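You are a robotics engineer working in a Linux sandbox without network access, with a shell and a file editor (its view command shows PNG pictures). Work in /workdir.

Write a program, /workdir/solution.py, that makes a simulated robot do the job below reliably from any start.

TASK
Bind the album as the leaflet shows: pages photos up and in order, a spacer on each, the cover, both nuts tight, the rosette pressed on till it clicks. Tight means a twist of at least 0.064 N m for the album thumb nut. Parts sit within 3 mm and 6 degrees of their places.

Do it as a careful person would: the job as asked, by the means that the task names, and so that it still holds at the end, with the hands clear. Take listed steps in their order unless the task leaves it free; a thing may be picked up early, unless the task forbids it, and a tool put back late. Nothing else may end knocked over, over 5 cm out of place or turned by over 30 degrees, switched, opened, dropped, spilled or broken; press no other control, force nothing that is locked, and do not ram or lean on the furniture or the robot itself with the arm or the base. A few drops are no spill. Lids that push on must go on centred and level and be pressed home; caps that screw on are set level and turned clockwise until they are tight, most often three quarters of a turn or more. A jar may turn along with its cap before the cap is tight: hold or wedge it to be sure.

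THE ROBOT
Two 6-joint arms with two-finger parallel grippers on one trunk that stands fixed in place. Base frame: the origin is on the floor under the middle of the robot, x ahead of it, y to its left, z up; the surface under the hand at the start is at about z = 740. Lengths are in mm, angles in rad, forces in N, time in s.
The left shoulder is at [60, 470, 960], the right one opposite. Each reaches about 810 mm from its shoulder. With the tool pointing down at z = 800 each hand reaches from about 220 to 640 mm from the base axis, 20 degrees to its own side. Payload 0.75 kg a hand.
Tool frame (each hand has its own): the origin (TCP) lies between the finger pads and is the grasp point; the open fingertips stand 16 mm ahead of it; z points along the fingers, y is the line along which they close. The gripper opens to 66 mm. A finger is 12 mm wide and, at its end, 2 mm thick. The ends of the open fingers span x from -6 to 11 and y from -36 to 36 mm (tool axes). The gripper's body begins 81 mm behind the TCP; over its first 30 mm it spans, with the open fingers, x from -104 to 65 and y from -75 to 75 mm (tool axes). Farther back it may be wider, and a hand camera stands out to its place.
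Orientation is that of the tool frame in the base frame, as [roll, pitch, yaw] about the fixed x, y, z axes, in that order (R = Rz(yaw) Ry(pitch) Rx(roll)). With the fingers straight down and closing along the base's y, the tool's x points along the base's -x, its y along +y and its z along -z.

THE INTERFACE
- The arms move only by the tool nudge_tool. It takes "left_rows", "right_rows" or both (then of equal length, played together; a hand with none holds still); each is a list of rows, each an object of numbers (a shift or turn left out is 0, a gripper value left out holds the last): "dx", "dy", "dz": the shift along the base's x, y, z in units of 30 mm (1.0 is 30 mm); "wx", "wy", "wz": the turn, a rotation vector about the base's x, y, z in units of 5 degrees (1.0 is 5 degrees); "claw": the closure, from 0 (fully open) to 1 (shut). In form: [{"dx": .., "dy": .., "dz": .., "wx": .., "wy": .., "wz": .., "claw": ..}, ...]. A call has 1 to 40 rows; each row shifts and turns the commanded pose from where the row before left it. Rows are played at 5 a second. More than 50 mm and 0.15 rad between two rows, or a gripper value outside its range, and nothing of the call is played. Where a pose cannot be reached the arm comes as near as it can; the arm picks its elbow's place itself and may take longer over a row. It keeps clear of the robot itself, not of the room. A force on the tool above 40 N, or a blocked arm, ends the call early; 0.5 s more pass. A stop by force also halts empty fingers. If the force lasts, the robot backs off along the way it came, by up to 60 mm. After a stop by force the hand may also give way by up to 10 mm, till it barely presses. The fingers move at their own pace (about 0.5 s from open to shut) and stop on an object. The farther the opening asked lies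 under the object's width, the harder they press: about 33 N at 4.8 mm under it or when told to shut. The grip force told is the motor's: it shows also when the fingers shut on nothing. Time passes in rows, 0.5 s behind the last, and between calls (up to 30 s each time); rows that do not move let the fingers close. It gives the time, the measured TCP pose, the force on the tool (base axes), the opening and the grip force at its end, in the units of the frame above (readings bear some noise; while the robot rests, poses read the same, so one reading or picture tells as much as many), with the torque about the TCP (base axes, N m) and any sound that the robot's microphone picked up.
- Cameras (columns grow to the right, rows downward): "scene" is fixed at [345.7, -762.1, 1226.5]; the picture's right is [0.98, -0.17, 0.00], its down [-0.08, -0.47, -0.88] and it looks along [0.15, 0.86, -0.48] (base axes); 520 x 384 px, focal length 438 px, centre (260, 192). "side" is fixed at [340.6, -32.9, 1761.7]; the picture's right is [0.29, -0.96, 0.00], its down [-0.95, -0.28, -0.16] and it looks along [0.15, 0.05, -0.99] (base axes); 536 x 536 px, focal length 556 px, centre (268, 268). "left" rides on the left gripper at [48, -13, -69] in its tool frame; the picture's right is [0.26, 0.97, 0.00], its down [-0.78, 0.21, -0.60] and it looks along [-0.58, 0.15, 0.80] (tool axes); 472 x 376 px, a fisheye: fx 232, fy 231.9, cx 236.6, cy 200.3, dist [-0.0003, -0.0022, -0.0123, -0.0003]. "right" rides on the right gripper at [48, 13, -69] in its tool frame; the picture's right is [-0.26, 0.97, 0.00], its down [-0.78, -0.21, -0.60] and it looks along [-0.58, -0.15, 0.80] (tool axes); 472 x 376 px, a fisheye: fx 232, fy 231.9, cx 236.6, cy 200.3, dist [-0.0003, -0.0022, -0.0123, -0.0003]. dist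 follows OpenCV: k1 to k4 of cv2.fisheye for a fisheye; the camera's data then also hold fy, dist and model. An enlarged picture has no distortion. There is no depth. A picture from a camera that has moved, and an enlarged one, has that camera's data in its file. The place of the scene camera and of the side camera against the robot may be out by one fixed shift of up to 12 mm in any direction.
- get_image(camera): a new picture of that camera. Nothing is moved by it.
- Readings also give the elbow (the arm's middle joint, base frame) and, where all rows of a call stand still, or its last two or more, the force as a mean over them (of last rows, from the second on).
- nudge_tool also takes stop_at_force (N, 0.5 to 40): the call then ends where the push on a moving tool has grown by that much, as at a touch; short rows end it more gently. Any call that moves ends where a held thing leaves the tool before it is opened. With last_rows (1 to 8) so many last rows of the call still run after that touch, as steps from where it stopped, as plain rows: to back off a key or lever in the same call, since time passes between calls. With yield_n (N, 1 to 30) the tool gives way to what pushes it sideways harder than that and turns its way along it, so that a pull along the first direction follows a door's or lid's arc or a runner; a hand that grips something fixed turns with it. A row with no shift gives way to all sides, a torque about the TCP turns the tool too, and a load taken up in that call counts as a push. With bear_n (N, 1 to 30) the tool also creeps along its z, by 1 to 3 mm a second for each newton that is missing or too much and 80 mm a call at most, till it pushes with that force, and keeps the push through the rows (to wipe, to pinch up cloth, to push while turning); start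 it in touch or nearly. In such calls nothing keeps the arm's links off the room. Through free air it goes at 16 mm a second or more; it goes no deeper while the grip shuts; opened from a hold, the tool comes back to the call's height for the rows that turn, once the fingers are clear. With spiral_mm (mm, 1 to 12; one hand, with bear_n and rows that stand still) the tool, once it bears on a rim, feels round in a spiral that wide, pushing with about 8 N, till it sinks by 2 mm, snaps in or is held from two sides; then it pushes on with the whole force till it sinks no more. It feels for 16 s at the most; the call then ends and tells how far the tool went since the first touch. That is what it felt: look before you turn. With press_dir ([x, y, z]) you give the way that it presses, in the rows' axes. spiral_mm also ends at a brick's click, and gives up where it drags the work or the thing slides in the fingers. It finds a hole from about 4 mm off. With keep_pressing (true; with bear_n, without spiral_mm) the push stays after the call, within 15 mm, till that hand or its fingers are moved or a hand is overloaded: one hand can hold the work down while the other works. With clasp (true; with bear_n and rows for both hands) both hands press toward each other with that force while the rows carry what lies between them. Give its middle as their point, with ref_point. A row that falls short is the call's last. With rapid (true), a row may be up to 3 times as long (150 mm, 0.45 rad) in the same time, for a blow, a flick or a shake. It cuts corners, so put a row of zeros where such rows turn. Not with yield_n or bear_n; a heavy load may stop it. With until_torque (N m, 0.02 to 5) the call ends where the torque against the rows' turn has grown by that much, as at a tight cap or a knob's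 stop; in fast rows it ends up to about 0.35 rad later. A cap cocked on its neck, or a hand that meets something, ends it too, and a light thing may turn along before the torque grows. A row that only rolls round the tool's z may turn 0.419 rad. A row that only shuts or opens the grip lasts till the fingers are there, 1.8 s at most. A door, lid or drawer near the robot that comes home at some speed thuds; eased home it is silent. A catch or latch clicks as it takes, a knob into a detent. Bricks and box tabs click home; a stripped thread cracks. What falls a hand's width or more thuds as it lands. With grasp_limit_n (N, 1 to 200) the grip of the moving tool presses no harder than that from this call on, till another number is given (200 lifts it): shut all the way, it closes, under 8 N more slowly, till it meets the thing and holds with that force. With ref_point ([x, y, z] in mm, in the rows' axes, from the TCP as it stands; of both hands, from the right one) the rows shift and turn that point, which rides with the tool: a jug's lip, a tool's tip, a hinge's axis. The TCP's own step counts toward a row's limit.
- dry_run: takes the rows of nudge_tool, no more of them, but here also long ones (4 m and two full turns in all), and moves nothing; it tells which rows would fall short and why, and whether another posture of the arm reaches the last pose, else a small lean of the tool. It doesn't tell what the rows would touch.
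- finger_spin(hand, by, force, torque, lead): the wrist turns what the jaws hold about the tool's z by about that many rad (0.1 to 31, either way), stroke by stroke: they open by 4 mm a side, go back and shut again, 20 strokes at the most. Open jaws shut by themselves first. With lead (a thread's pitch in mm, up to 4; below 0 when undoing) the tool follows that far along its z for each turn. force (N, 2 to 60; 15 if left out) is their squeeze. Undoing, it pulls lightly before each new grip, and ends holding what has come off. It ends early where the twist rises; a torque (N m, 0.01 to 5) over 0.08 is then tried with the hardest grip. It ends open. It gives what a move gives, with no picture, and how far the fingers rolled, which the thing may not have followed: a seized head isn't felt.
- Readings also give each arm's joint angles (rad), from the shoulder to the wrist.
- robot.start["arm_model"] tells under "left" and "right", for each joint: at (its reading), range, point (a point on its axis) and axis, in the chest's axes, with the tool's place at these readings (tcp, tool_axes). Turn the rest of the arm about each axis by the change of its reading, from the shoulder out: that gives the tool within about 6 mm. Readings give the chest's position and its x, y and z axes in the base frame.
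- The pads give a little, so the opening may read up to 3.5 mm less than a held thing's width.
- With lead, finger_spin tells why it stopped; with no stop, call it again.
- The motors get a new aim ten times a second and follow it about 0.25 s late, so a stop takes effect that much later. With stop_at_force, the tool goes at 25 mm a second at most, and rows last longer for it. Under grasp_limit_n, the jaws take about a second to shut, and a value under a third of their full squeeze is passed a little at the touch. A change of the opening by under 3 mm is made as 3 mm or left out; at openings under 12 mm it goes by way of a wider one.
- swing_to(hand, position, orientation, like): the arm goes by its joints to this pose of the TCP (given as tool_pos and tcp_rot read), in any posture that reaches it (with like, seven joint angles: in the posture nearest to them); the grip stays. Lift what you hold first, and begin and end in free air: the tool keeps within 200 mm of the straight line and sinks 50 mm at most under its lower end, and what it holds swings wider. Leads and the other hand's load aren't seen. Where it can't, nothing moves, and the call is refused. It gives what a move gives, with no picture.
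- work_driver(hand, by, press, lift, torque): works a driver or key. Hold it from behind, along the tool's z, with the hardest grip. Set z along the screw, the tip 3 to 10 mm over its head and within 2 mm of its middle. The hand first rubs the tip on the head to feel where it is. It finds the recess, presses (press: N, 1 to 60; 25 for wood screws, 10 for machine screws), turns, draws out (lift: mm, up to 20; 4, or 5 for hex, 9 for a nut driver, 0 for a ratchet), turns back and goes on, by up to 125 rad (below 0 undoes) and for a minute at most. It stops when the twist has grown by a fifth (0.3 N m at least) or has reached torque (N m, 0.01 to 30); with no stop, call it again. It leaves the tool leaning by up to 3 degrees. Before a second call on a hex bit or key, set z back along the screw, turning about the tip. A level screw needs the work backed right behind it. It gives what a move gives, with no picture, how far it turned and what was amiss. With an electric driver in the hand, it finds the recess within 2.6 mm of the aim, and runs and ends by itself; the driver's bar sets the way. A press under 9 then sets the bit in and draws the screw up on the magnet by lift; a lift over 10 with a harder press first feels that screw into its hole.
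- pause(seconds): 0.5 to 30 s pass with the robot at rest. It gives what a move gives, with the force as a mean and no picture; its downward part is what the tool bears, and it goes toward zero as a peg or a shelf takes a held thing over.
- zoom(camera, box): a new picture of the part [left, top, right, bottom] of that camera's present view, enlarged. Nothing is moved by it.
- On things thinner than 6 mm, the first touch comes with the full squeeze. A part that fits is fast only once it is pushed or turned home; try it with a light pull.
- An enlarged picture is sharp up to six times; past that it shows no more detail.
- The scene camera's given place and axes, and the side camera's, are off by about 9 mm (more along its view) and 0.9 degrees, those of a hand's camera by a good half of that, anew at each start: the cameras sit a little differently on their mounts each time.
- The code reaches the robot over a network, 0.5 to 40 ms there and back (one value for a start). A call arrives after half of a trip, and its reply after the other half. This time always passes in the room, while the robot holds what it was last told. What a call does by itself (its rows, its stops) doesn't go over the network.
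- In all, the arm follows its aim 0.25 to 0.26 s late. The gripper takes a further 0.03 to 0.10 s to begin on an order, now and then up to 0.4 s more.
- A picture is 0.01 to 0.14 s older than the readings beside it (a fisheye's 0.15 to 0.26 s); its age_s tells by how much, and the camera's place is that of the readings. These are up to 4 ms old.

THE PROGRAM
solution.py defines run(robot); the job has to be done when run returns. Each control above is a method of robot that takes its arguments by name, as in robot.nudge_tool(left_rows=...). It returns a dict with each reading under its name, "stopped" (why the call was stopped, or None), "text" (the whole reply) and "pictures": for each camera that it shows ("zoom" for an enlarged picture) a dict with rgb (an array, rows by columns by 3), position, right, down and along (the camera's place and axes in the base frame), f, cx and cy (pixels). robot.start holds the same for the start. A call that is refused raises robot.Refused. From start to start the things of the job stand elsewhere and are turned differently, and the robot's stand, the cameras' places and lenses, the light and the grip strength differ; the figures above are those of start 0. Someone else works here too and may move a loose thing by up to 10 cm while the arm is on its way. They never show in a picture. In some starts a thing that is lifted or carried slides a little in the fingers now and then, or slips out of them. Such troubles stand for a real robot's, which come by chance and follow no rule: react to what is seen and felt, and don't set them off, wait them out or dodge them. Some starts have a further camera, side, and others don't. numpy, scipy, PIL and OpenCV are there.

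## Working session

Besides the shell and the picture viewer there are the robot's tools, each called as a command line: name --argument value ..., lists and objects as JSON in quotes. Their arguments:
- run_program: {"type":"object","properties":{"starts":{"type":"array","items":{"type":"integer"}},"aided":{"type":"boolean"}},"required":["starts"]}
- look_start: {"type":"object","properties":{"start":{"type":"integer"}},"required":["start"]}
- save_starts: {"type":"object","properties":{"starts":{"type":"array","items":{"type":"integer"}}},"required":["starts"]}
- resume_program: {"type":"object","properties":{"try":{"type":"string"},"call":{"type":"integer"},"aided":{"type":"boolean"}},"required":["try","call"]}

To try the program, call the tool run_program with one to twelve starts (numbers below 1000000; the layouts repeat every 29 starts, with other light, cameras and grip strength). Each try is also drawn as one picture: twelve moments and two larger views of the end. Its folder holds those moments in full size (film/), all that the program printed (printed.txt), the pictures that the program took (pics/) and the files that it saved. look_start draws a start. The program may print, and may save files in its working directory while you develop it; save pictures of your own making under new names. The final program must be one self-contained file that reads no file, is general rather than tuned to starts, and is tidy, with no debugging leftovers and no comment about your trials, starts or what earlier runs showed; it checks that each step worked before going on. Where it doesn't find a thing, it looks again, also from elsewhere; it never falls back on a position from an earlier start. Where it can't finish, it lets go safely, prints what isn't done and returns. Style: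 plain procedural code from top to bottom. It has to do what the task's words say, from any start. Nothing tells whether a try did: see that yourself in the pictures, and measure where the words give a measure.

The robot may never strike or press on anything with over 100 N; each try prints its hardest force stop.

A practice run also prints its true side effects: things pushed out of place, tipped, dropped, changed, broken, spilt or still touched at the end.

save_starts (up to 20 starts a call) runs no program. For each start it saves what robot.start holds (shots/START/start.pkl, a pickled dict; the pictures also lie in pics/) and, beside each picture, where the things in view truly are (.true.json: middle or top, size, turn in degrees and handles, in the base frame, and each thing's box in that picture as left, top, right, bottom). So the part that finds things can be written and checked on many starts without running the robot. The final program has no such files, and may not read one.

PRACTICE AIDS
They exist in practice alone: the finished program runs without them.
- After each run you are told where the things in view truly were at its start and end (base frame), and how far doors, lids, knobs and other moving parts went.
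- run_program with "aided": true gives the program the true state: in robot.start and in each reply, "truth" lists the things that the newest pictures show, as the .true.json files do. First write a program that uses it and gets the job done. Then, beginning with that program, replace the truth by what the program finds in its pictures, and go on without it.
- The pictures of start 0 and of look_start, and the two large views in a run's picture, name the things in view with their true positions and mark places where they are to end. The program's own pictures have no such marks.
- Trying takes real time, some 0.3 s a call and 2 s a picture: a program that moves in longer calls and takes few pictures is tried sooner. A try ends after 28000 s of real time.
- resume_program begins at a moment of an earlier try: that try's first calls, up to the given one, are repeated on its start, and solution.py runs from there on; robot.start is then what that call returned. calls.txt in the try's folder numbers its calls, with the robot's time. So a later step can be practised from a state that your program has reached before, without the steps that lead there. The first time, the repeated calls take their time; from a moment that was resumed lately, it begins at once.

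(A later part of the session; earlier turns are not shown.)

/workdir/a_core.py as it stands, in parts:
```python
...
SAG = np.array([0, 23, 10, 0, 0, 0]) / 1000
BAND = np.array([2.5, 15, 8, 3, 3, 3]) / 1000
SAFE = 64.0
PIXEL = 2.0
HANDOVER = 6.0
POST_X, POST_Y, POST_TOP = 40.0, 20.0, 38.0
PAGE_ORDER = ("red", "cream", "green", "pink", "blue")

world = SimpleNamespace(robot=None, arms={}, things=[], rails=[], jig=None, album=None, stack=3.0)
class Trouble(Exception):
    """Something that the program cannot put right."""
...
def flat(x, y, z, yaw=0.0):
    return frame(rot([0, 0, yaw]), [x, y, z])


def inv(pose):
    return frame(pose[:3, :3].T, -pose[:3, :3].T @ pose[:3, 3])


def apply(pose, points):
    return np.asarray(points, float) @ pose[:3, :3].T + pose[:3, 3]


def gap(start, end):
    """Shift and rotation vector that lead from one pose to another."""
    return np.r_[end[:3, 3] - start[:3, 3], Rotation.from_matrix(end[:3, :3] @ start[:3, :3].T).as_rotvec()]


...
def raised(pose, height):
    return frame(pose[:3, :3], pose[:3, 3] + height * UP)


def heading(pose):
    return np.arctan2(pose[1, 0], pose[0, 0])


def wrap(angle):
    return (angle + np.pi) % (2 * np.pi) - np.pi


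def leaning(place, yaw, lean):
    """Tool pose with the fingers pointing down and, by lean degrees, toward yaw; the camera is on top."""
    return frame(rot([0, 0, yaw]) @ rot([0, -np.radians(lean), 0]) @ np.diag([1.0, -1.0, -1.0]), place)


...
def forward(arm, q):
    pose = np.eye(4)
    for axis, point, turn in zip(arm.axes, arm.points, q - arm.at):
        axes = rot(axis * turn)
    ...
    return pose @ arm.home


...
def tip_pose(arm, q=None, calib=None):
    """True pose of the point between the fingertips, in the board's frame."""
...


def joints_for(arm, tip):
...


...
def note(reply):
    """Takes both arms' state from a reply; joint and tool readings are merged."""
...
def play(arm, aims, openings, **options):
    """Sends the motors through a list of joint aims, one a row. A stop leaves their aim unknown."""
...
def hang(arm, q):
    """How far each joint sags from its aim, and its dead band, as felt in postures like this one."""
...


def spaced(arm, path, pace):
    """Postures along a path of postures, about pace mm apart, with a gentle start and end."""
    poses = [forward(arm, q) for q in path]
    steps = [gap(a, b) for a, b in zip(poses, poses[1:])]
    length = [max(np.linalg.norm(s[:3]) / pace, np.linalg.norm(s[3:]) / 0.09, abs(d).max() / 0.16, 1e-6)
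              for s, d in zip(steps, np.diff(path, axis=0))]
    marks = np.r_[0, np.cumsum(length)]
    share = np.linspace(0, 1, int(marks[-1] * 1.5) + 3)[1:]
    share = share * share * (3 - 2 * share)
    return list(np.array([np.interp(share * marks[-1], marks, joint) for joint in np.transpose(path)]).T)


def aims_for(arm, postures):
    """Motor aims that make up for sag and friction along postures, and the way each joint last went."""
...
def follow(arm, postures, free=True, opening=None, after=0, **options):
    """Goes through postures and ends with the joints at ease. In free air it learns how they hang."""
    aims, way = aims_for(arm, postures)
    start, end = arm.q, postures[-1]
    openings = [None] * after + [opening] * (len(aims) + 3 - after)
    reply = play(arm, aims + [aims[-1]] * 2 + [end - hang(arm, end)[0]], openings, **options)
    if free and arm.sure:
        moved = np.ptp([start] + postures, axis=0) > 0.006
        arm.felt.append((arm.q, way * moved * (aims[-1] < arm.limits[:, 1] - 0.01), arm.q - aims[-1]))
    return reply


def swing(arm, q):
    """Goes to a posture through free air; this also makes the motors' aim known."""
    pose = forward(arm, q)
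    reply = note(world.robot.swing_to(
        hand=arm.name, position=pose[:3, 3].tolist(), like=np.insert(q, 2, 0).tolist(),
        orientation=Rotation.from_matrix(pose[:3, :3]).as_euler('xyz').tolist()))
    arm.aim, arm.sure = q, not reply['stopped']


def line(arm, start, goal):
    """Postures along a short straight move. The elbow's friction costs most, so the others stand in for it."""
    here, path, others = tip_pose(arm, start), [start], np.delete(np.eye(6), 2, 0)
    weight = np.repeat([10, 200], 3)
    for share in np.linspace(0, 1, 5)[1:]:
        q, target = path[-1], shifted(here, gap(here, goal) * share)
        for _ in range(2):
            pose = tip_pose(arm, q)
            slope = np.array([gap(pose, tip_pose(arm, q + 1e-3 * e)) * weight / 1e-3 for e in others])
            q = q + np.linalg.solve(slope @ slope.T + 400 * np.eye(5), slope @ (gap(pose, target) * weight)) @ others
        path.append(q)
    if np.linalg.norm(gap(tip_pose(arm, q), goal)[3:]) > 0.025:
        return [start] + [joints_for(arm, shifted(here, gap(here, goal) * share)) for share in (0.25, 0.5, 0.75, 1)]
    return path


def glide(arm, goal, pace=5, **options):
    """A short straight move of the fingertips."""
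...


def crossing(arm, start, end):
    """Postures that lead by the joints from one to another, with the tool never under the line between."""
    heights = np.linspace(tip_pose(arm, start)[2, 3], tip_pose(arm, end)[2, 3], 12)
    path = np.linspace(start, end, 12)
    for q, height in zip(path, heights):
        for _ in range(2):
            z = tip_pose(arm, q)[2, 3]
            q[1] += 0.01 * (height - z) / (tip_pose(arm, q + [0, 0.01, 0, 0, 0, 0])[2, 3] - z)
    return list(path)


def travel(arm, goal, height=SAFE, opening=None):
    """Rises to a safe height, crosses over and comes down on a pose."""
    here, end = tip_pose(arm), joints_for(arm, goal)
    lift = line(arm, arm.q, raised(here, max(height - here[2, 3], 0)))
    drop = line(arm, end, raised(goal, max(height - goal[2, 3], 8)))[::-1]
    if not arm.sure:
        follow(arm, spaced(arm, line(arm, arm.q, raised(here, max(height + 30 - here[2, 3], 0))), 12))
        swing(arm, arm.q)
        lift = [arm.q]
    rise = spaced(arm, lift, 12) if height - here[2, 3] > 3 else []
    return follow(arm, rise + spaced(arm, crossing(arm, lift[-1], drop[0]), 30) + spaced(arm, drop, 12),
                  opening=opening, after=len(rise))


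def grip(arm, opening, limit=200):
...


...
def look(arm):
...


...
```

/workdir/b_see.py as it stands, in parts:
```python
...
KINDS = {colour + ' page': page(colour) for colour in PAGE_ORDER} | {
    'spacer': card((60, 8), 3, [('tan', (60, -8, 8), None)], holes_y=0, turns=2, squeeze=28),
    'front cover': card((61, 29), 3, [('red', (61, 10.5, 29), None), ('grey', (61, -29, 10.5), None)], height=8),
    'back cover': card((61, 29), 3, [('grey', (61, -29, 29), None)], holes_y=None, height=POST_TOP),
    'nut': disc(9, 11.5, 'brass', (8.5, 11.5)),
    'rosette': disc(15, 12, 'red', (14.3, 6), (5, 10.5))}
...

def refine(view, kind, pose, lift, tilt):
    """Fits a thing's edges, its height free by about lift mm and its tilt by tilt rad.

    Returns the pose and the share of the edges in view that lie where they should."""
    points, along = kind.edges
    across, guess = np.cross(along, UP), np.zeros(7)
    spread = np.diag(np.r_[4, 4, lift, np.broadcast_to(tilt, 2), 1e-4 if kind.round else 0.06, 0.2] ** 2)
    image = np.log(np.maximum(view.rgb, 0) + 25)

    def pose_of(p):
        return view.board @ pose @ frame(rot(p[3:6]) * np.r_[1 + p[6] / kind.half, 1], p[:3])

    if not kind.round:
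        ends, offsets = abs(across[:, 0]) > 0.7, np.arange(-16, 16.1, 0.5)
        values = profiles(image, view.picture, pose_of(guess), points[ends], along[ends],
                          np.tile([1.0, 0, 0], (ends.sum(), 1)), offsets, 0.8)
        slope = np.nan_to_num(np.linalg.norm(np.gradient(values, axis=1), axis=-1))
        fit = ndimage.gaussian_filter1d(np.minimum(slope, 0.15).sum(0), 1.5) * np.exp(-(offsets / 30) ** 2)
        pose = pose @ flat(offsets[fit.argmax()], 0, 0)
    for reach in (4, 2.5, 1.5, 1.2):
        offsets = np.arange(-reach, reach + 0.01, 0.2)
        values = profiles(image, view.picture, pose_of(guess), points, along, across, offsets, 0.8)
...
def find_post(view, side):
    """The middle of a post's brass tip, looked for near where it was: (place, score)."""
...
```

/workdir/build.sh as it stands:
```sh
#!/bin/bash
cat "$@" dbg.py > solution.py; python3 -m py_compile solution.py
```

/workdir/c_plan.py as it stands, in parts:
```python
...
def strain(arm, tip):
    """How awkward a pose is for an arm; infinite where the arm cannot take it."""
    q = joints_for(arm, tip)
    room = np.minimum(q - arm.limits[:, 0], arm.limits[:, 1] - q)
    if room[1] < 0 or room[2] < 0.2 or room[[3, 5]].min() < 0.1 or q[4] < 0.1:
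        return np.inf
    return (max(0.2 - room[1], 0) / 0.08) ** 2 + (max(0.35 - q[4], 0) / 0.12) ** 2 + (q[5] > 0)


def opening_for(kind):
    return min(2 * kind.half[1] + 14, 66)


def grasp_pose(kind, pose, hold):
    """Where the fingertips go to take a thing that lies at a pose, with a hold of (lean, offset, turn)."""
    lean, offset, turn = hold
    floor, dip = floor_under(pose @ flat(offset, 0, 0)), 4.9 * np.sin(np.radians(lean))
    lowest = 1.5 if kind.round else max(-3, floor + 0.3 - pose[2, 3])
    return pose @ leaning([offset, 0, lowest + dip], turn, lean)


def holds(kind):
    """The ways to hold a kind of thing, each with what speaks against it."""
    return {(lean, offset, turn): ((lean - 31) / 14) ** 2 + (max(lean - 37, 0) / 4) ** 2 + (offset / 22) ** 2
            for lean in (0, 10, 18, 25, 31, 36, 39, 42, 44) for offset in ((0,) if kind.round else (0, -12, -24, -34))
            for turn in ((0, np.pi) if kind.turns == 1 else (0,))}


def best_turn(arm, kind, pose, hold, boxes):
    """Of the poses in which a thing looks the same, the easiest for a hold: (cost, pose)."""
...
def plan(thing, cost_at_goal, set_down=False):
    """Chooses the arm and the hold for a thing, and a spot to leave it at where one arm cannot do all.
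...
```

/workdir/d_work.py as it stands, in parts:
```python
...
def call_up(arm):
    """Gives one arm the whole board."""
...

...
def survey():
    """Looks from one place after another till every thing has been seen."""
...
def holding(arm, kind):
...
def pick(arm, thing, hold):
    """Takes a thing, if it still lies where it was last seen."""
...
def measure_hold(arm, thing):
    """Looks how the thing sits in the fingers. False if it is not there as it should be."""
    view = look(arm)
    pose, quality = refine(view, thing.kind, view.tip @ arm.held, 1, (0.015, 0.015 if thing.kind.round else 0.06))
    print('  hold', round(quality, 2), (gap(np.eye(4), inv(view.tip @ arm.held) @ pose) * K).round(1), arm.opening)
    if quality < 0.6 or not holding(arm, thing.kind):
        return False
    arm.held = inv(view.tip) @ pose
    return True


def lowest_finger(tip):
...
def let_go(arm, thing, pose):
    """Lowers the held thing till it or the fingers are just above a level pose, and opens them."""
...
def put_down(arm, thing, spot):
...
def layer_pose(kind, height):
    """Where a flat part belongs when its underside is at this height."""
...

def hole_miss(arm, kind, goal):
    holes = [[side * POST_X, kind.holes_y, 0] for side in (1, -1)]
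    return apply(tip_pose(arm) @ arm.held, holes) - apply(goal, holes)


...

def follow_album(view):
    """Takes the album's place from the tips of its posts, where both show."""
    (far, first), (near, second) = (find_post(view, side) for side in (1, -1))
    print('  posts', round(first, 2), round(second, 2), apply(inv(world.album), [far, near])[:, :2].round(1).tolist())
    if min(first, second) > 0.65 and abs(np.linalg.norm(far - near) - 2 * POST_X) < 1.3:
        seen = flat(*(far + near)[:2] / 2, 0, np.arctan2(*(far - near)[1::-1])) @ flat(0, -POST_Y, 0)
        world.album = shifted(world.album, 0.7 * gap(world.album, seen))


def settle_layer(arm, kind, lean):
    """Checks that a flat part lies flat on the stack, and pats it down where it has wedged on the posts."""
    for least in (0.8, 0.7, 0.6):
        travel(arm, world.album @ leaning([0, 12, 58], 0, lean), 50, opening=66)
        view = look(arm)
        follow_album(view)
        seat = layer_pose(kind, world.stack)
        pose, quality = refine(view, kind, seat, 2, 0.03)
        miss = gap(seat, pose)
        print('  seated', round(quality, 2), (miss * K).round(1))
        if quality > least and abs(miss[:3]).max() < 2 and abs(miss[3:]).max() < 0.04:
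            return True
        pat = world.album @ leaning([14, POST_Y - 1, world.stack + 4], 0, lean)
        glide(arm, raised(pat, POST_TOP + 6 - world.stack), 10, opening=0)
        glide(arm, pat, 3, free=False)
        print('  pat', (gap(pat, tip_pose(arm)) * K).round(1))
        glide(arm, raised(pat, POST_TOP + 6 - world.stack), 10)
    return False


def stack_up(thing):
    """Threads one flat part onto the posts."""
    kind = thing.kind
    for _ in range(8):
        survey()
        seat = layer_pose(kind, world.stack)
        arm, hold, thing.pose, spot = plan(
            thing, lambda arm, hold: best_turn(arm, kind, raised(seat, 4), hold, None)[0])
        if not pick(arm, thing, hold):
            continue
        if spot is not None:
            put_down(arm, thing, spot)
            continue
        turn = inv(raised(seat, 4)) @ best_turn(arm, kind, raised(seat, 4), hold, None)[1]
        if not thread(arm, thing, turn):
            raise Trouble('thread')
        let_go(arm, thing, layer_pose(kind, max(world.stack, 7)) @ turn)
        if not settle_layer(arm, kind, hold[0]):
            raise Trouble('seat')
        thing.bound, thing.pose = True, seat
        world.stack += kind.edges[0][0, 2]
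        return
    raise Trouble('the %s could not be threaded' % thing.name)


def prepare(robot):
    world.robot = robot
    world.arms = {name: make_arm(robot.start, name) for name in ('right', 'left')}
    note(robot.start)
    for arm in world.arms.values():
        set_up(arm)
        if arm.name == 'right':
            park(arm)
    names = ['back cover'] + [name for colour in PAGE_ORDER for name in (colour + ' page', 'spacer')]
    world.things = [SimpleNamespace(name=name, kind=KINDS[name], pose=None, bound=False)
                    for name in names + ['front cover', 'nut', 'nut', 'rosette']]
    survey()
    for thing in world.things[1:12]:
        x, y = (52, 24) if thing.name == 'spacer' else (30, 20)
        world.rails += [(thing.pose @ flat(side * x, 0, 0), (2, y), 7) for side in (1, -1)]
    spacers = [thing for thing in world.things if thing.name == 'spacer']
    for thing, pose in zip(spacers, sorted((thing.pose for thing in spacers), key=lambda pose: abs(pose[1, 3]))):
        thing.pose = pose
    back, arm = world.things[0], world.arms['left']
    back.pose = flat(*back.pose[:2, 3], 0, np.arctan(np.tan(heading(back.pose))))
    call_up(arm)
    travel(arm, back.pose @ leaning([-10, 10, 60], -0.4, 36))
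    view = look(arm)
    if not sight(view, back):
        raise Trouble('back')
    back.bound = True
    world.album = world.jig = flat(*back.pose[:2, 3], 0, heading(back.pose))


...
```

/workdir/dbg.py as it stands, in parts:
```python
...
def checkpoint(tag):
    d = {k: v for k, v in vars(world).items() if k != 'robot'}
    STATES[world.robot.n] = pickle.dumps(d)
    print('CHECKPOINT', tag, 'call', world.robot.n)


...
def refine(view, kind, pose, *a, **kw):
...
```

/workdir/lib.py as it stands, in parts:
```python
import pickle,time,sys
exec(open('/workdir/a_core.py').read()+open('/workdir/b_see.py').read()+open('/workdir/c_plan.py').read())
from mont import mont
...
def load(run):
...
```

```bash
cd /workdir && cat > t21.py <<'E'
from lib import *
for run,cp in(('021_start5',236),):
    X,V=load(run)
    W=pickle.loads(pickle.load(open(f'runs/{run}/states.pkl','rb'))[cp]);world.arms=W['arms']
    for name in('right','left'):
        arm=world.arms[name];rows=[]
        for n,v in V.items():
            if v.arm!=name or not v.locked: continue
            k=n-1
            while name+'_joint angles' not in X['rec'][k][2]: k-=1
            r=X['rec'][k][2];note(r);rows.append((n,arm.q,v.tip,r[name+'_force'],r[name+'_opening']))
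        sig=np.r_[60,60,5,.004,.004,.1,[.03]*6,2,1,2];c0=np.r_[arm.calib[:6],np.zeros(6),1,0,14.5]
        f=lambda d:np.r_[np.concatenate([gap(tip_pose(arm,q,c0+d*sig),t)*[1,1,1,200,200,200] for n,q,t,F,o in rows]),d]
        d=optimize.least_squares(f,np.zeros(15),loss='soft_l1').x;c=c0+d*sig;print(name,c.round(3).tolist())
        np.set_printoptions(precision=1)
        for n,q,t,F,o in rows: print(n,(gap(tip_pose(arm,q,c),t)*K),t[:3,3].round(),q.round(2).tolist(),o)
E
python3 t21.py
```

```text
right [-605.427, 0.639, -748.7, 0.002, 0.002, -0.001, 0.001, -0.007, -0.003, 0.002, 0.027, -0.056, 1.272, 0.028, 14.855]
6 [-0.1 -0.1  0.1 -1.2 -1.2 -0.4] [-187. -108.  182.] [0.99, 0.36, 1.58, -0.58, 0.96, -1.87] 65.9
28 [ 0.4 -0.1 -0.  -2.1 -1.5 -0.9] [-223.  -46.  162.] [1.16, 0.47, 1.55, -0.79, 0.94, -1.55] 65.9
30 [-0.1 -0.4  0.6  0.4 -0.8 -0.2] [-222. -293.  159.] [0.78, -0.1, 2.38, -1.01, 0.55, -1.51] 65.9
32 [ 0.1 -0.1 -0.3 -1.6  0.  -0.8] [ -62. -282.  157.] [0.48, 0.31, 1.76, -0.46, 0.58, -2.28] 65.9
52 [ 0.   0.1  0.4 -0.2 -2.4 -1.4] [-114. -150.   29.] [0.83, 0.66, 1.74, -1.13, 0.52, -1.33] 65.9
57 [ 0.1 -0.3  0.   0.  -0.6 -0.6] [-89.  21.  51.] [1.0, 1.11, 0.72, -0.67, 0.99, -1.83] 14.8
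61 [-0.1  0.1  0.   0.5 -0.3  0.7] [-90.  19.  28.] [0.99, 1.15, 0.73, -0.69, 0.96, -1.8] 14.8
65 [ 0.6  0.3  2.9  1.3 -2.8  0.9] [-55.  10.  55.] [0.94, 1.21, 0.53, -0.62, 1.05, -1.94] 65.9
91 [ 0.  -0.   0.6  0.2 -1.7  1.1] [-115. -199.   26.] [0.75, 0.59, 1.9, -1.3, 0.43, -1.2] 65.9
96 [ 0.2  0.6  0.   4.  -0.5 -0.1] [-87.  20.  54.] [0.99, 1.11, 0.71, -0.67, 1.0, -1.83] 14.8
108 [ 0.1  0.  -0.3  0.9  0.1  0.9] [-54.  11.  61.] [0.94, 1.2, 0.5, -0.62, 1.07, -1.95] 65.9
136 [-1.  -0.4 -0.4 -6.5  2.1  4. ] [-114. -246.   28.] [0.65, 0.52, 2.03, -1.51, 0.36, -1.05] 65.9
141 [-0.1 -0.2 -0.  -0.3  1.6  0.5] [-87.  18.  53.] [0.99, 1.11, 0.71, -0.67, 1.0, -1.81] 14.8
149 [-0.1  0.   0.3  0.7  0.8  0.5] [-89.  19.  32.] [1.0, 1.14, 0.75, -0.72, 0.94, -1.76] 14.8
153 [ 0.2  0.2 -0.2  2.1  0.7  0.2] [-55.  11.  59.] [0.94, 1.2, 0.52, -0.62, 1.05, -1.95] 65.9
175 [-0.5  0.   0.2 -2.5 -0.7  1.2] [-113. -296.   28.] [0.53, 0.47, 2.14, -1.78, 0.31, -0.87] 65.9
180 [ 0.5  0.3  0.6  2.9 -0.6  1.1] [-86.  20.  56.] [0.99, 1.11, 0.71, -0.67, 1.0, -1.82] 14.8
183 [-0.1 -0.  -0.3  0.7  0.6  0.7] [-89.  19.  34.] [0.99, 1.14, 0.72, -0.68, 0.97, -1.81] 14.8
187 [ 0.1  0.3 -0.9  1.4  0.8  2. ] [-54.  11.  61.] [0.94, 1.2, 0.51, -0.62, 1.06, -1.94] 65.9
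207 [ 0.2 -0.   1.  -0.2 -5.4 -2.2] [-113. -344.   28.] [0.41, 0.44, 2.23, -2.1, 0.26, -0.65] 65.9
212 [ 0.4  0.3  0.2  2.9 -0.5 -0.2] [-87.  22.  56.] [0.99, 1.11, 0.71, -0.67, 0.99, -1.83] 14.8
217 [ 0.1  0.3 -0.2  3.2 -0.7 -0.2] [-90.  19.  31.] [1.0, 1.15, 0.7, -0.68, 0.99, -1.8] 14.8
221 [-0.1 -0.3 -0.2  0.4  0.6 -0.5] [-56.   9.  50.] [0.94, 1.22, 0.51, -0.62, 1.06, -1.95] 65.9
223 [-0.4  0.2 -0.7  0.6  1.   0.4] [  28. -156.   25.] [0.62, 0.96, 1.09, -0.6, 0.63, -2.08] 65.9
228 [ 0.4  0.  -0.1  0.6 -1.   0.2] [-78.  -0.  53.] [0.95, 1.06, 0.79, -0.61, 0.97, -1.88] 57.3
232 [-0.1  0.1 -0.2  0.8  0.1 -0.1] [-81.  -2.  28.] [0.95, 1.1, 0.78, -0.62, 0.95, -1.85] 57.3
236 [-1.8 -1.9 -9.2 -7.9 10.8 -0.4] [-54.  14.  75.] [0.93, 1.22, 0.38, -0.54, 1.14, -2.03] 65.9
left [-609.546, 3.518, -751.006, 0.006, -0.009, -0.023, -0.004, 0.004, 0.002, -0.071, 0.009, -0.017, 2.429, 0.008, 15.303]
17 [ 0.  -0.5  0.3  3.4 -1.3 -0.1] [-187.   97.  186.] [0.99, 0.36, 1.58, -0.59, 0.95, -1.86] 65.9
23 [ 0.4  0.4  0.5 -1.6  0.6  0.9] [-231.  250.  163.] [0.86, -0.05, 2.31, -0.9, 0.6, -1.52] 65.9
25 [ 0.3 -0.2 -0.1 -3.9 -1.5 -0.6] [-70. 222. 161.] [0.57, 0.36, 1.67, -0.41, 0.65, -2.25] 65.9
35 [-0.2 -0.6  0.4 -6.4 -2.3  0.4] [-64.  15.  59.] [0.81, 0.88, 1.11, -0.35, 0.6, -2.41] 65.9
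37 [ 0.2 -0.3 -0.7 -2.6 -3.1  1.6] [ 50. 247.  28.] [0.42, 0.86, 1.27, -0.47, 0.49, -2.27] 65.9
42 [ 0.  -0.1  0.1  0.8 -0.8 -0.8] [-79.   1.  50.] [0.92, 1.05, 0.8, -0.52, 0.97, -1.93] 55.0
45 [-0.6  0.1 -1.1  1.7  0.8 -1.1] [-79.   0.  32.] [0.92, 1.09, 0.79, -0.53, 0.95, -1.9] 55.0
49 [ 0.2 -0.4 -0.3 -0.2 -0.8 -0.2] [-54.  12.  59.] [0.87, 1.06, 0.74, -0.49, 0.98, -1.99] 64.0
68 [-0.6  0.6 -0.2  1.2  0.5  0.5] [-103.  156.   32.] [0.76, 0.65, 1.69, -0.88, 0.51, -1.56] 64.0
73 [-0.1  0.4  0.   2.6  0.7 -0.8] [-80.  -1.  50.] [0.92, 1.05, 0.8, -0.53, 0.96, -1.92] 55.4
77 [ 0.3 -0.3  0.5 -0.1 -0.9 -0.7] [-78.  -2.  38.] [0.92, 1.08, 0.79, -0.54, 0.95, -1.88] 55.4
79 [ 0.   0.2 -0.   1.6  0.2 -0.6] [-81.   3.  41.] [0.93, 1.07, 0.79, -0.54, 0.98, -1.9] 55.4
84 [-0.1  0.1  0.1  0.5  0.1  0.1] [-79.  -1.  32.] [0.93, 1.1, 0.78, -0.55, 0.96, -1.88] 55.4
88 [ 0.  -0.1  0.2  0.2  0.1  0.3] [-55.  11.  58.] [0.88, 1.07, 0.74, -0.5, 0.97, -1.98] 64.4
111 [-0.4  0.5 -0.2 -0.4 -2.1  4.7] [-101.  335.   32.] [0.38, 0.45, 2.16, -1.96, 0.26, -0.75] 64.4
116 [ 0.3  0.2  1.3  4.8 -0.  -3.2] [-77.  -2.  56.] [0.93, 1.03, 0.85, -0.61, 0.92, -1.85] 55.4
121 [0.  0.3 0.1 1.5 1.3 0.7] [-74.  -3.  39.] [0.94, 1.05, 0.89, -0.69, 0.86, -1.76] 55.4
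123 [ 0.5  0.1  0.9 -0.1 -0.2  1.5] [-77.  -1.  48.] [0.94, 1.03, 0.89, -0.66, 0.88, -1.78] 55.4
129 [-0.2  0.1 -0.  -0.   0.5  1.6] [-80.  -1.  31.] [0.94, 1.05, 0.93, -0.72, 0.83, -1.72] 55.4
133 [ 0.1 -0.2 -0.2 -0.5 -0.7  0.2] [-55.  12.  59.] [0.89, 1.04, 0.81, -0.58, 0.92, -1.92] 64.4
156 [-0.1 -0.7 -0.5 -2.2 -1.5  0.7] [ 50. 154.  30.] [0.57, 1.02, 0.95, -0.45, 0.69, -2.22] 64.4
161 [ 0.   0.1 -0.1 -1.4 -0.4  2.2] [-80.   1.  48.] [0.92, 1.05, 0.82, -0.53, 0.96, -1.92] 55.4
168 [-0.2 -0.1 -0.  -0.2 -0.4 -0.2] [-80.   0.  29.] [0.92, 1.08, 0.83, -0.56, 0.91, -1.87] 55.4
172 [ 0.2 -0.2 -0.   0.9 -1.5 -1.5] [-55.  10.  60.] [0.88, 1.07, 0.74, -0.5, 0.97, -1.99] 64.4
190 [-0.2  0.7  0.1  2.8 -1.8 -0.5] [-105.  247.   30.] [0.59, 0.53, 1.96, -1.18, 0.35, -1.37] 64.4
195 [-0.1 -0.1  0.1 -0.1 -0.2 -0. ] [-80.  -2.  50.] [0.92, 1.05, 0.8, -0.53, 0.96, -1.92] 55.4
200 [-0.2  0.2 -0.1  0.7  0.   0.2] [-78.   0.  35.] [0.92, 1.08, 0.81, -0.56, 0.93, -1.89] 55.4
204 [ 0.1 -0.1 -0.9 -0.1 -0.4 -0.3] [-54.  11.  61.] [0.88, 1.07, 0.74, -0.5, 0.98, -1.99] 64.4
```

```bash
cd /workdir && cp d_work.py d_work_v1.py && python3 - <<'E'
s=open('a_core.py').read()
s=s.replace("""BAND = np.array([2.5, 15, 8, 3, 3, 3]) / 1000
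""","""BAND = np.array([2.5, 15, 8, 3, 3, 3]) / 1000
RUN_UP = np.array([5, 20, 18, 12, 12, 12]) / 1000
""")
s=s.replace("def spaced(arm, path, pace):","def spaced(arm, path, pace, turn=0.09):")
s=s.replace("np.linalg.norm(s[3:]) / 0.09, abs(d).max() / 0.16, 1e-6)","np.linalg.norm(s[3:]) / turn, abs(d).max() / turn / 2, 1e-6)")
s=s.replace("axis=0) > 0.006","axis=0) > 0.004")
a=s.index('def swing');b=s.index('def line')
s=s[:a]+'''def swing(arm, q):
    """Goes to a posture through free air; this also makes the motors' aim known."""
    pose = forward(arm, q)
    try:
        reply = note(world.robot.swing_to(
            hand=arm.name, position=pose[:3, 3].tolist(), like=np.insert(q, 2, 0).tolist(),
            orientation=Rotation.from_matrix(pose[:3, :3]).as_euler('xyz').tolist()))
    except world.robot.Refused as e:
        print('  REFUSED', e)
        return
    arm.aim, arm.sure = q, not reply['stopped']


'''+s[b:]
s=s.replace('''def crossing(''','''def come_down(arm, goal, bias=0, depth=0):
    """Comes down on a pose with all joints on the move, which repeats best, and goes depth mm on.

    Returns the bias on the joints that would have met the pose."""
    onward = line(arm, joints_for(arm, goal), raised(goal, -max(depth, 8)))
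    start = onward[0] - np.where(onward[-1] - onward[0] < -0.002, -RUN_UP, RUN_UP)
    postures = spaced(arm, [arm.q, start + bias], 8)
    postures += spaced(arm, np.array([start] + onward[:5 if depth else 1]) + bias, 4)
    follow(arm, postures, free=False)
    return bias + onward[0] - arm.q


def crossing(''')
s=s.replace("""    return follow(arm, rise + spaced(arm, crossing(arm, lift[-1], drop[0]), 30) + spaced(arm, drop, 12),
                  opening=opening, after=len(rise))
""","""    follow(arm, rise + spaced(arm, crossing(arm, lift[-1], drop[0]), 36, 0.12) + spaced(arm, drop, 12),
           opening=opening, after=len(rise))
    if arm.sure:
        swing(arm, arm.aim)
""")
open('a_core.py','w').write(s)

s=open('b_see.py').read()
s=s.replace("def refine(view, kind, pose, lift, tilt):","def refine(view, kind, pose, lift, tilt, slide=True):")
s=s.replace("    if not kind.round:\n        ends,","    if slide and not kind.round:\n        ends,")
open('b_see.py','w').write(s)

s=open('c_plan.py').read()
s=s.replace("if room[1] < 0 or","if room[1] < 0.025 or")
s=s.replace("""    return pose @ leaning([offset, 0, lowest + dip], turn, lean)""","""    return pose @ leaning([offset + 0.6 * dip * kind.round, 0, lowest + dip], turn, lean)""")
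s=s.replace("lowest = 1.5 if kind.round","lowest = 2.5 if kind.round")
s=s.replace("for lean in (0, 10, 18, 25, 31, 36, 39, 42, 44) for offset","for lean in LEANS for offset")
s=s.replace('''def opening_for(''','''def easiest(place, leans):
    """The arm, and its pose, that puts its fingertips at a place with the least strain."""
    options = [(arm, leaning(place, yaw, lean)) for arm in world.arms.values() for lean in leans
               for yaw in np.radians(np.arange(-60, 61, 10))]
    return min(options, key=lambda option: strain(*option) + option[0].parked + abs(heading(option[1])))


def round_grasp(post, yaw, lean, offset=0):
    """Where the fingertips go to turn a nut on a post."""
    dip = 4.9 * np.sin(np.radians(lean))
    return flat(*post[:2], POST_TOP - 1.5, yaw) @ leaning([offset + 0.6 * dip, 0, dip], 0, lean)


def stroke_yaws(arm, post, lean):
    """The longest clockwise run of yaws, up to a quarter turn, through which a hand can go round a post."""
    best, run = [], []
    for yaw in np.radians(np.arange(141, -142, -3)):
        run = run + [yaw] if strain(arm, round_grasp(post, yaw, lean)) < 4.6 else []
        best = max(best, run, key=len)
    return best[max(len(best) - 31, 0) // 2:][:31]


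def opening_for(''')
open('c_plan.py','w').write(s)
s=open('a_core.py').read()
s=s.replace('PAGE_ORDER =','LEANS = (0, 10, 18, 25, 31, 36, 39, 42, 44)\nPAGE_ORDER =')
open('a_core.py','w').write(s)

s=open('d_work.py').read()
a=s.index('def hole_miss');b=s.index('def follow_album')
s=s[:a]+'''def lower_onto(arm, thing, goal, depth):
    """Rehearses the way down to just over a pose of the held thing, then goes depth mm past that pose.

    Returns where the thing has got to, as seen from that pose, or None if it is not held properly."""
    bias = come_down(arm, raised(goal, 6) @ inv(arm.held))
    print('  above', (gap(goal, tip_pose(arm) @ arm.held) * K).round(1))
    if measure_hold(arm, thing):
        come_down(arm, raised(goal, 6) @ inv(arm.held), bias, 6 + depth)
        if measure_hold(arm, thing):
            print('  in', (gap(goal, tip_pose(arm) @ arm.held) * K).round(1))
            return inv(goal) @ tip_pose(arm) @ arm.held
    return None


def thread(arm, thing, turn):
    """Brings the held part's holes over the posts and lowers it onto them. True once it is on both."""
    kind = thing.kind
    holes = [[side * POST_X, kind.holes_y, 0] for side in (1, -1)]
    travel(arm, layer_pose(kind, POST_TOP + 16) @ turn @ inv(arm.held))
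    for dx, dy in ((0, 0), (0, 0), (0, 1), (0, -1), (1, 0), (-1, 0), (0, 0)):
        goal = flat(dx, dy, 0) @ layer_pose(kind, POST_TOP) @ turn
        reached = lower_onto(arm, thing, goal, 6.5) if measure_hold(arm, thing) else None
        if reached is None:
            return False
        miss = apply(reached, holes) - holes
        if miss[:, 2].max() < -2.5 and abs(miss[:, :2]).max() < 3:
            return True
        glide(arm, raised(tip_pose(arm), 16))
    return False


'''+s[b:]
a=s.index('def settle_layer');b=s.index('def stack_up')
s=s[:a]+'''def tap(place, leans, depth):
    """Brings shut fingertips down on a place, aiming depth mm under it. Returns how far over it they stop."""
    arm, pose = easiest(place, leans)
    pose = raised(pose, pose[2, 3] - lowest_finger(pose) + 1.2)
    above = raised(pose, POST_TOP + 14 - place[2])
    call_up(arm)
    travel(arm, above, opening=0)
    glide(arm, raised(pose, -depth), 3, free=False)
    height = gap(pose, tip_pose(arm))[2]
    print('  tap', (gap(pose, tip_pose(arm)) * K).round(1))
    glide(arm, above, 10)
    return height


def settle_layer(arm, kind):
    """Checks, seen aslant, that a flat part lies flat on the stack; pats it down where it has wedged."""
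    least = 0.7
    for _ in range(3):
        call_up(arm)
        travel(arm, world.album @ leaning([-20, 20 + 50 * arm.side, 62], 0, 38), 50, opening=66)
        view = look(arm)
        follow_album(view)
        seat = layer_pose(kind, world.stack)
        pose, quality = refine(view, kind, seat, 0.3, 0.003, slide=False)
        miss = gap(seat, pose)
        print('  seated', round(quality, 2), (miss * K).round(1))
        if quality > least and abs(miss[1]) + POST_X * abs(miss[5]) < 1.4 / least:
            return True
        top = world.stack + kind.edges[0][0, 2]
        if tap(apply(world.album, [14, POST_Y, top]), (25, 31, 36), 3) < 2.5:
            least = 0.45
    return False


'''+s[b:]
s=s.replace("settle_layer(arm, kind, hold[0])","settle_layer(arm, kind)")
s=s.replace('''def prepare(''','''def fetch(thing, cost_at_goal):
    """Gets a thing into the hand that is to fit it, handing it over where need be: (arm, hold)."""
    for _ in range(8):
        survey()
        arm, hold, thing.pose, spot = plan(thing, cost_at_goal)
        if pick(arm, thing, hold):
            if spot is None:
                return arm, hold
            put_down(arm, thing, spot)
    raise Trouble('the %s could not be picked up' % thing.name)


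# ----------------------------------------------------------------- the nuts

def post_place(side):
    return apply(world.album, [side * POST_X, POST_Y, POST_TOP])


def turn_round(arm, post, yaws, sink):
    """Carries the hand clockwise round a post, to the last of the yaws, till the twist rises."""
    tip = tip_pose(arm)
    tip = tip @ flat(0, apply(inv(tip), post)[1], 0)
    turns = np.linspace(0, min(wrap(yaws[-1] - heading(tip)), 0), 12)
    path = [joints_for(arm, flat(*post, turn) @ flat(*-post) @ raised(tip, -sink)) for turn in turns]
    aims = aims_for(arm, spaced(arm, [arm.q] + path[1:], 30, 0.11))[0]
    reply = play(arm, aims + aims[-1:], [None] * (len(aims) + 1), until_torque=world.twist)
    print('   turn', np.degrees(turns[-1]).round(), (gap(tip_pose(arm, path[-1]), tip_pose(arm)) * K).round(0), arm.opening, round(np.array(reply[arm.name + '_torque']) @ forward(arm, arm.q)[:3, 2], 2), reply['clock'], nut_truth(reply))
    return reply


def start_nut(arm, thing, side, lean):
    """Sets the held nut on a post and gives it its first turn. True if it then sits on the post."""
    yaws = stroke_yaws(arm, post_place(side), lean)
    travel(arm, flat(*post_place(side), yaws[0]) @ flat(-28, 0, 18) @ inv(arm.held))
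    if not measure_hold(arm, thing):
        return False
    post, score = find_post(world.view, side)
    print('  post', round(score, 2), (post - post_place(side)).round(1))
    post = post if score > 0.65 else post_place(side)
    glide(arm, flat(*post, yaws[0]) @ flat(0, 0, 20) @ inv(arm.held), 10)
    if lower_onto(arm, thing, flat(*post, yaws[0]), 4) is None:
        return False
    turn_round(arm, post, yaws, 2.5)
    if not measure_hold(arm, thing):
        return False
    miss = (tip_pose(arm) @ arm.held)[:3, 3] - post
    print('  started', miss.round(1))
    arm.held = None
    return True


def run_down(arm, side, lean, squeeze=12, count=90):
    """Turns a nut that sits on its post, stroke by stroke, till it is tight."""
    post = post_place(side)
    yaws = stroke_yaws(arm, post, lean)
    for stroke in range(count):
        if stroke % 8 == 7 or not arm.sure:
            grip(arm, 28)
            swing(arm, arm.q - hang(arm, arm.q)[0])
        back = [joints_for(arm, round_grasp(post, yaw, lean)) for yaw in yaws[::-1] if yaw > heading(tip_pose(arm))]
        aims = [arm.aim] + aims_for(arm, spaced(arm, [arm.q] + back, 30, 0.14))[0]
        play(arm, aims + aims[-1:] * 2, [28] * (len(aims) + 1) + [0], grasp_limit_n=squeeze)
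        print('  shut', stroke, (gap(round_grasp(post, yaws[0], lean), tip_pose(arm)) * K).round(0), end='')
        if not holding(arm, KINDS['nut']):
            return False
        if turn_round(arm, post, yaws, 1)['stopped']:
            return True
    return False


def screw_on(thing, side):
    def cost_at_goal(arm, hold):
        count = len(stroke_yaws(arm, post_place(side), hold[0]))
        return 80 / count if count > 5 else np.inf

    arm, hold = fetch(thing, cost_at_goal)
    if not start_nut(arm, thing, side, hold[0]):
        raise Trouble('start')
    checkpoint('started')
    if not run_down(arm, side, hold[0]):
        raise Trouble('run')
    thing.bound = True
    return arm, hold


def prepare(''')
a=s.index('def stack_up');b=s.index('def fetch')
s=s[:a]+'''def stack_up(thing):
    """Threads one flat part onto the posts."""
    kind = thing.kind
    for _ in range(4):
        seat = layer_pose(kind, world.stack)
        arm, hold = fetch(thing, lambda arm, hold: best_turn(arm, kind, raised(seat, 4), hold, None)[0])
        turn = inv(raised(seat, 4)) @ best_turn(arm, kind, raised(seat, 4), hold, None)[1]
        if not thread(arm, thing, turn):
            raise Trouble('thread')
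        let_go(arm, thing, layer_pose(kind, max(world.stack, 7)) @ turn)
        if not settle_layer(arm, kind):
            raise Trouble('seat')
        thing.bound, thing.pose = True, seat
        world.stack += kind.edges[0][0, 2]
        return
    raise Trouble('the %s could not be threaded' % thing.name)


'''+s[b:]
s=s.replace("""    view = look(arm)
    pose, quality = refine(view, thing.kind, view.tip @ arm.held""","""    view = world.view = look(arm)
    pose, quality = refine(view, thing.kind, view.tip @ arm.held""")
open('d_work.py','w').write(s)
s=open('dbg.py').read()
s=s.replace("if k != 'robot'}","if k not in ('robot', 'view')}")
s+='''

def nut_truth(r):
    t = [t for t in r.get('truth', []) if ('nut' in t['name'] or 'rosette' in t['name']) and t['centre'][2] > 770]
    c = [t for t in r.get('truth', []) if 'back cover' in t['name']]
    return ' '.join('%s %d %d |' % (np.array(t['centre'], int), t['yaw'], t['tilt']) for t in t + c)
'''
open('dbg.py','w').write(s)
E
cat > e2.py <<'E'


def nut_test():
    world.twist = 0.1
    stack_up(world.things[11])
    arm, hold = screw_on(world.things[12], -1)
    for twist, squeeze in ((0.1, 12), (5, 12), (5, 12), (0.2, 20), (0.3, 33), (5, 33), (5, 33)):
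        world.twist = twist
        print('TEST', twist, squeeze)
        run_down(arm, -1, hold[0], squeeze, 1)
        checkpoint('test')
    grip(arm, 30)


RESUME = ('018_start1', 276, 'nut_test')
E
./build.sh a_core.py b_see.py c_plan.py d_work.py e2.py
```

```text
(no output)
```

resume_program --try "018_start1" --call 276 --aided true

```text
start 1: the program ran to its end; ended at 737 s after 37 calls; force stops 0; side effects: alb nut0 is still touched; picture: runs/025_start1/film.png
truly, at the start (base frame, mm): red album page middle [635.0, 295.0, 755.0], turned -90.0 degrees; spacer strip middle [480.0, -100.0, 754.0], turned -90.0 degrees; cream album page middle [480.0, 205.0, 755.0], turned -90.0 degrees; spacer strip middle [480.0, -148.0, 754.0], turned -90.0 degrees; green album page middle [480.0, 385.0, 755.0], turned -90.0 degrees; spacer strip middle [480.0, -196.0, 754.0], turned -90.0 degrees; pink album page middle [635.0, 205.0, 755.0], turned -90.0 degrees; spacer strip middle [480.0, -244.0, 754.0], turned -90.0 degrees; blue album page middle [480.0, 295.0, 755.0], turned -90.0 degrees; spacer strip middle [480.0, -292.0, 754.0], turned -90.0 degrees; album front cover middle [635.0, -105.0, 757.0], turned -90.0 degrees; album thumb nut middle [445.0, -41.0, 752.0], turned -41.0 degrees; album thumb nut middle [428.0, -348.0, 746.0], turned -21.0 degrees; red rosette middle [690.0, -222.0, 752.0], turned -56.0 degrees; album back cover middle [505.0, 50.0, 765.0], turned -90.0 degrees; brown project board middle [560.0, 50.0, 746.0], turned -90.0 degrees
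truly, at the end (base frame, mm): red album page middle [505.0, 49.0, 751.0], turned -90.0 degrees; cream album page middle [504.0, 49.0, 756.0], turned -90.0 degrees; green album page middle [504.0, 49.0, 761.0], turned -90.0 degrees; spacer strip middle [504.0, 69.0, 762.0], turned -90.0 degrees; pink album page middle [504.0, 49.0, 766.0], turned -90.0 degrees; blue album page middle [504.0, 49.0, 771.0], turned -90.0 degrees; spacer strip middle [504.0, 69.0, 772.0], turned -90.0 degrees; album front cover middle [504.0, 49.0, 779.0], turned -90.0 degrees; album thumb nut middle [446.0, 51.0, 803.0], turned 29.0 degrees; album thumb nut middle [428.0, -348.0, 746.0], turned -21.0 degrees; red rosette middle [690.0, -222.0, 752.0], turned -56.0 degrees; album back cover middle [505.0, 50.0, 765.0], turned -90.0 degrees; brown project board middle [560.0, 50.0, 746.0], turned -90.0 degrees; grey basket middle [560.0, -550.0, 780.0], turned 180.0 degrees; red t-shirt middle [569.0, -553.0, 776.0], its own corners (two of the hem, then the upper outer ends) [[565.0, -474.0, 745.0], [573.0, -546.0, 745.0], [471.0, -602.0, 745.0], [646.0, -498.0, 745.0]], the middle of its top edge [547.0, -637.0, 749.0], 20% lying open; photo album leaflet middle [842.0, 38.0, 873.0], turned -90.0 degrees
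  plan front cover 5.6 right (39, -34, 0) 1.0 None
  sight front cover 0.89 1.0 [  0.4   1.4  -0.3  -1.1   4.6 -10.7]
  pick front cover [ 1.5  0.4  2.6 -9.1  4.3 -7.6] [  0.5   0.6   1.8 -10.6   7.9  -5.4] 57.3
  hold 1.0 [  0.4   0.1  -0.2 -11.4   7.8   0.6] 57.3
  above [-0.4 -2.1  5.8 -5.5  3.4 -2.5]
  hold 1.0 [-0.  -0.   0.1 -0.5  0.9  0.2] 57.3
  hold 0.99 [-0.  -0.   0.  -0.2  0.3  0. ] 57.3
  in [ 0.9  1.2 -0.8  4.5 -5.6 -2.1]
  hold 0.99 [ 0.   0.  -0.  -0.4  0.4  0.1] 57.3
  above [-0.7 -2.6  7.6 -7.7  0.1 -2.9]
  hold 0.99 [ 0.   0.   0.   0.1  0.7 -0.2] 57.3
  hold 0.98 [-0.   0.   0.2  0.2  1.8 -0. ] 57.3
  in [-0.6  0.8 -8.1  1.7  3.6  0.3]
  release [ -0.6  -1.4   8.  -10.7   3.   -5.1]
  posts 0.75 0.26 [[39.4, 18.6], [-40.6, 17.2]]
  seated 0.99 [-0.5 -0.8  0.   2.5  0.5 -1.8]
CHECKPOINT stack_up front cover call 302
  plan nut 2.6 left (31, 0, 0) -15.0 None
  sight nut 0.93 1.0 [ 0.6 -1.  -1.9  1.6  1.8 -0. ]
  pick nut [-0.8 -1.4  1.9  0.6  0.3 -1.1] [-0.7 -0.2  1.5  7.   0.1 -2.3] 17.6
  hold 0.58 [ 0.5 -0.   0.1  0.2 -0.1  0. ] 17.6
Traceback (most recent call last):
  File "solution.py", line 1280, in run
    globals()[RESUME[2]]()
    ~~~~~~~~~~~~~~~~~~~~^^
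  File "solution.py", line 1213, in nut_test
    arm, hold = screw_on(world.things[12], -1)
                ~~~~~~~~^^^^^^^^^^^^^^^^^^^^^^
  File "solution.py", line 1256, in g
    r = f(*a, **kw); checkpoint(name + ' ' + getattr(a[0], 'name', '') if a and name != 'prepare' else name); return r
  File "solution.py", line 1162, in screw_on
    raise Trouble('start')
<run_path>.Trouble: start

calls 313 real 103
```

```bash
cd /workdir && cat runs/025_start1/printed.txt | cut -c1-250 | head -70
```

```text
  plan front cover 5.6 right (39, -34, 0) 1.0 None
  sight front cover 0.89 1.0 [  0.4   1.4  -0.3  -1.1   4.6 -10.7]
  pick front cover [ 1.5  0.4  2.6 -9.1  4.3 -7.6] [  0.5   0.6   1.8 -10.6   7.9  -5.4] 57.3
  hold 1.0 [  0.4   0.1  -0.2 -11.4   7.8   0.6] 57.3
  above [-0.4 -2.1  5.8 -5.5  3.4 -2.5]
  hold 1.0 [-0.  -0.   0.1 -0.5  0.9  0.2] 57.3
  hold 0.99 [-0.  -0.   0.  -0.2  0.3  0. ] 57.3
  in [ 0.9  1.2 -0.8  4.5 -5.6 -2.1]
  hold 0.99 [ 0.   0.  -0.  -0.4  0.4  0.1] 57.3
  above [-0.7 -2.6  7.6 -7.7  0.1 -2.9]
  hold 0.99 [ 0.   0.   0.   0.1  0.7 -0.2] 57.3
  hold 0.98 [-0.   0.   0.2  0.2  1.8 -0. ] 57.3
  in [-0.6  0.8 -8.1  1.7  3.6  0.3]
  release [ -0.6  -1.4   8.  -10.7   3.   -5.1]
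  posts 0.75 0.26 [[39.4, 18.6], [-40.6, 17.2]]
  seated 0.99 [-0.5 -0.8  0.   2.5  0.5 -1.8]
CHECKPOINT stack_up front cover call 302
  plan nut 2.6 left (31, 0, 0) -15.0 None
  sight nut 0.93 1.0 [ 0.6 -1.  -1.9  1.6  1.8 -0. ]
  pick nut [-0.8 -1.4  1.9  0.6  0.3 -1.1] [-0.7 -0.2  1.5  7.   0.1 -2.3] 17.6
  hold 0.58 [ 0.5 -0.   0.1  0.2 -0.1  0. ] 17.6
Traceback (most recent call last):
  File "solution.py", line 1280, in run
    globals()[RESUME[2]]()
    ~~~~~~~~~~~~~~~~~~~~^^
  File "solution.py", line 1213, in nut_test
    arm, hold = screw_on(world.things[12], -1)
                ~~~~~~~~^^^^^^^^^^^^^^^^^^^^^^
  File "solution.py", line 1256, in g
    r = f(*a, **kw); checkpoint(name + ' ' + getattr(a[0], 'name', '') if a and name != 'prepare' else name); return r
  File "solution.py", line 1162, in screw_on
    raise Trouble('start')
<run_path>.Trouble: start

calls 313 real 103
```

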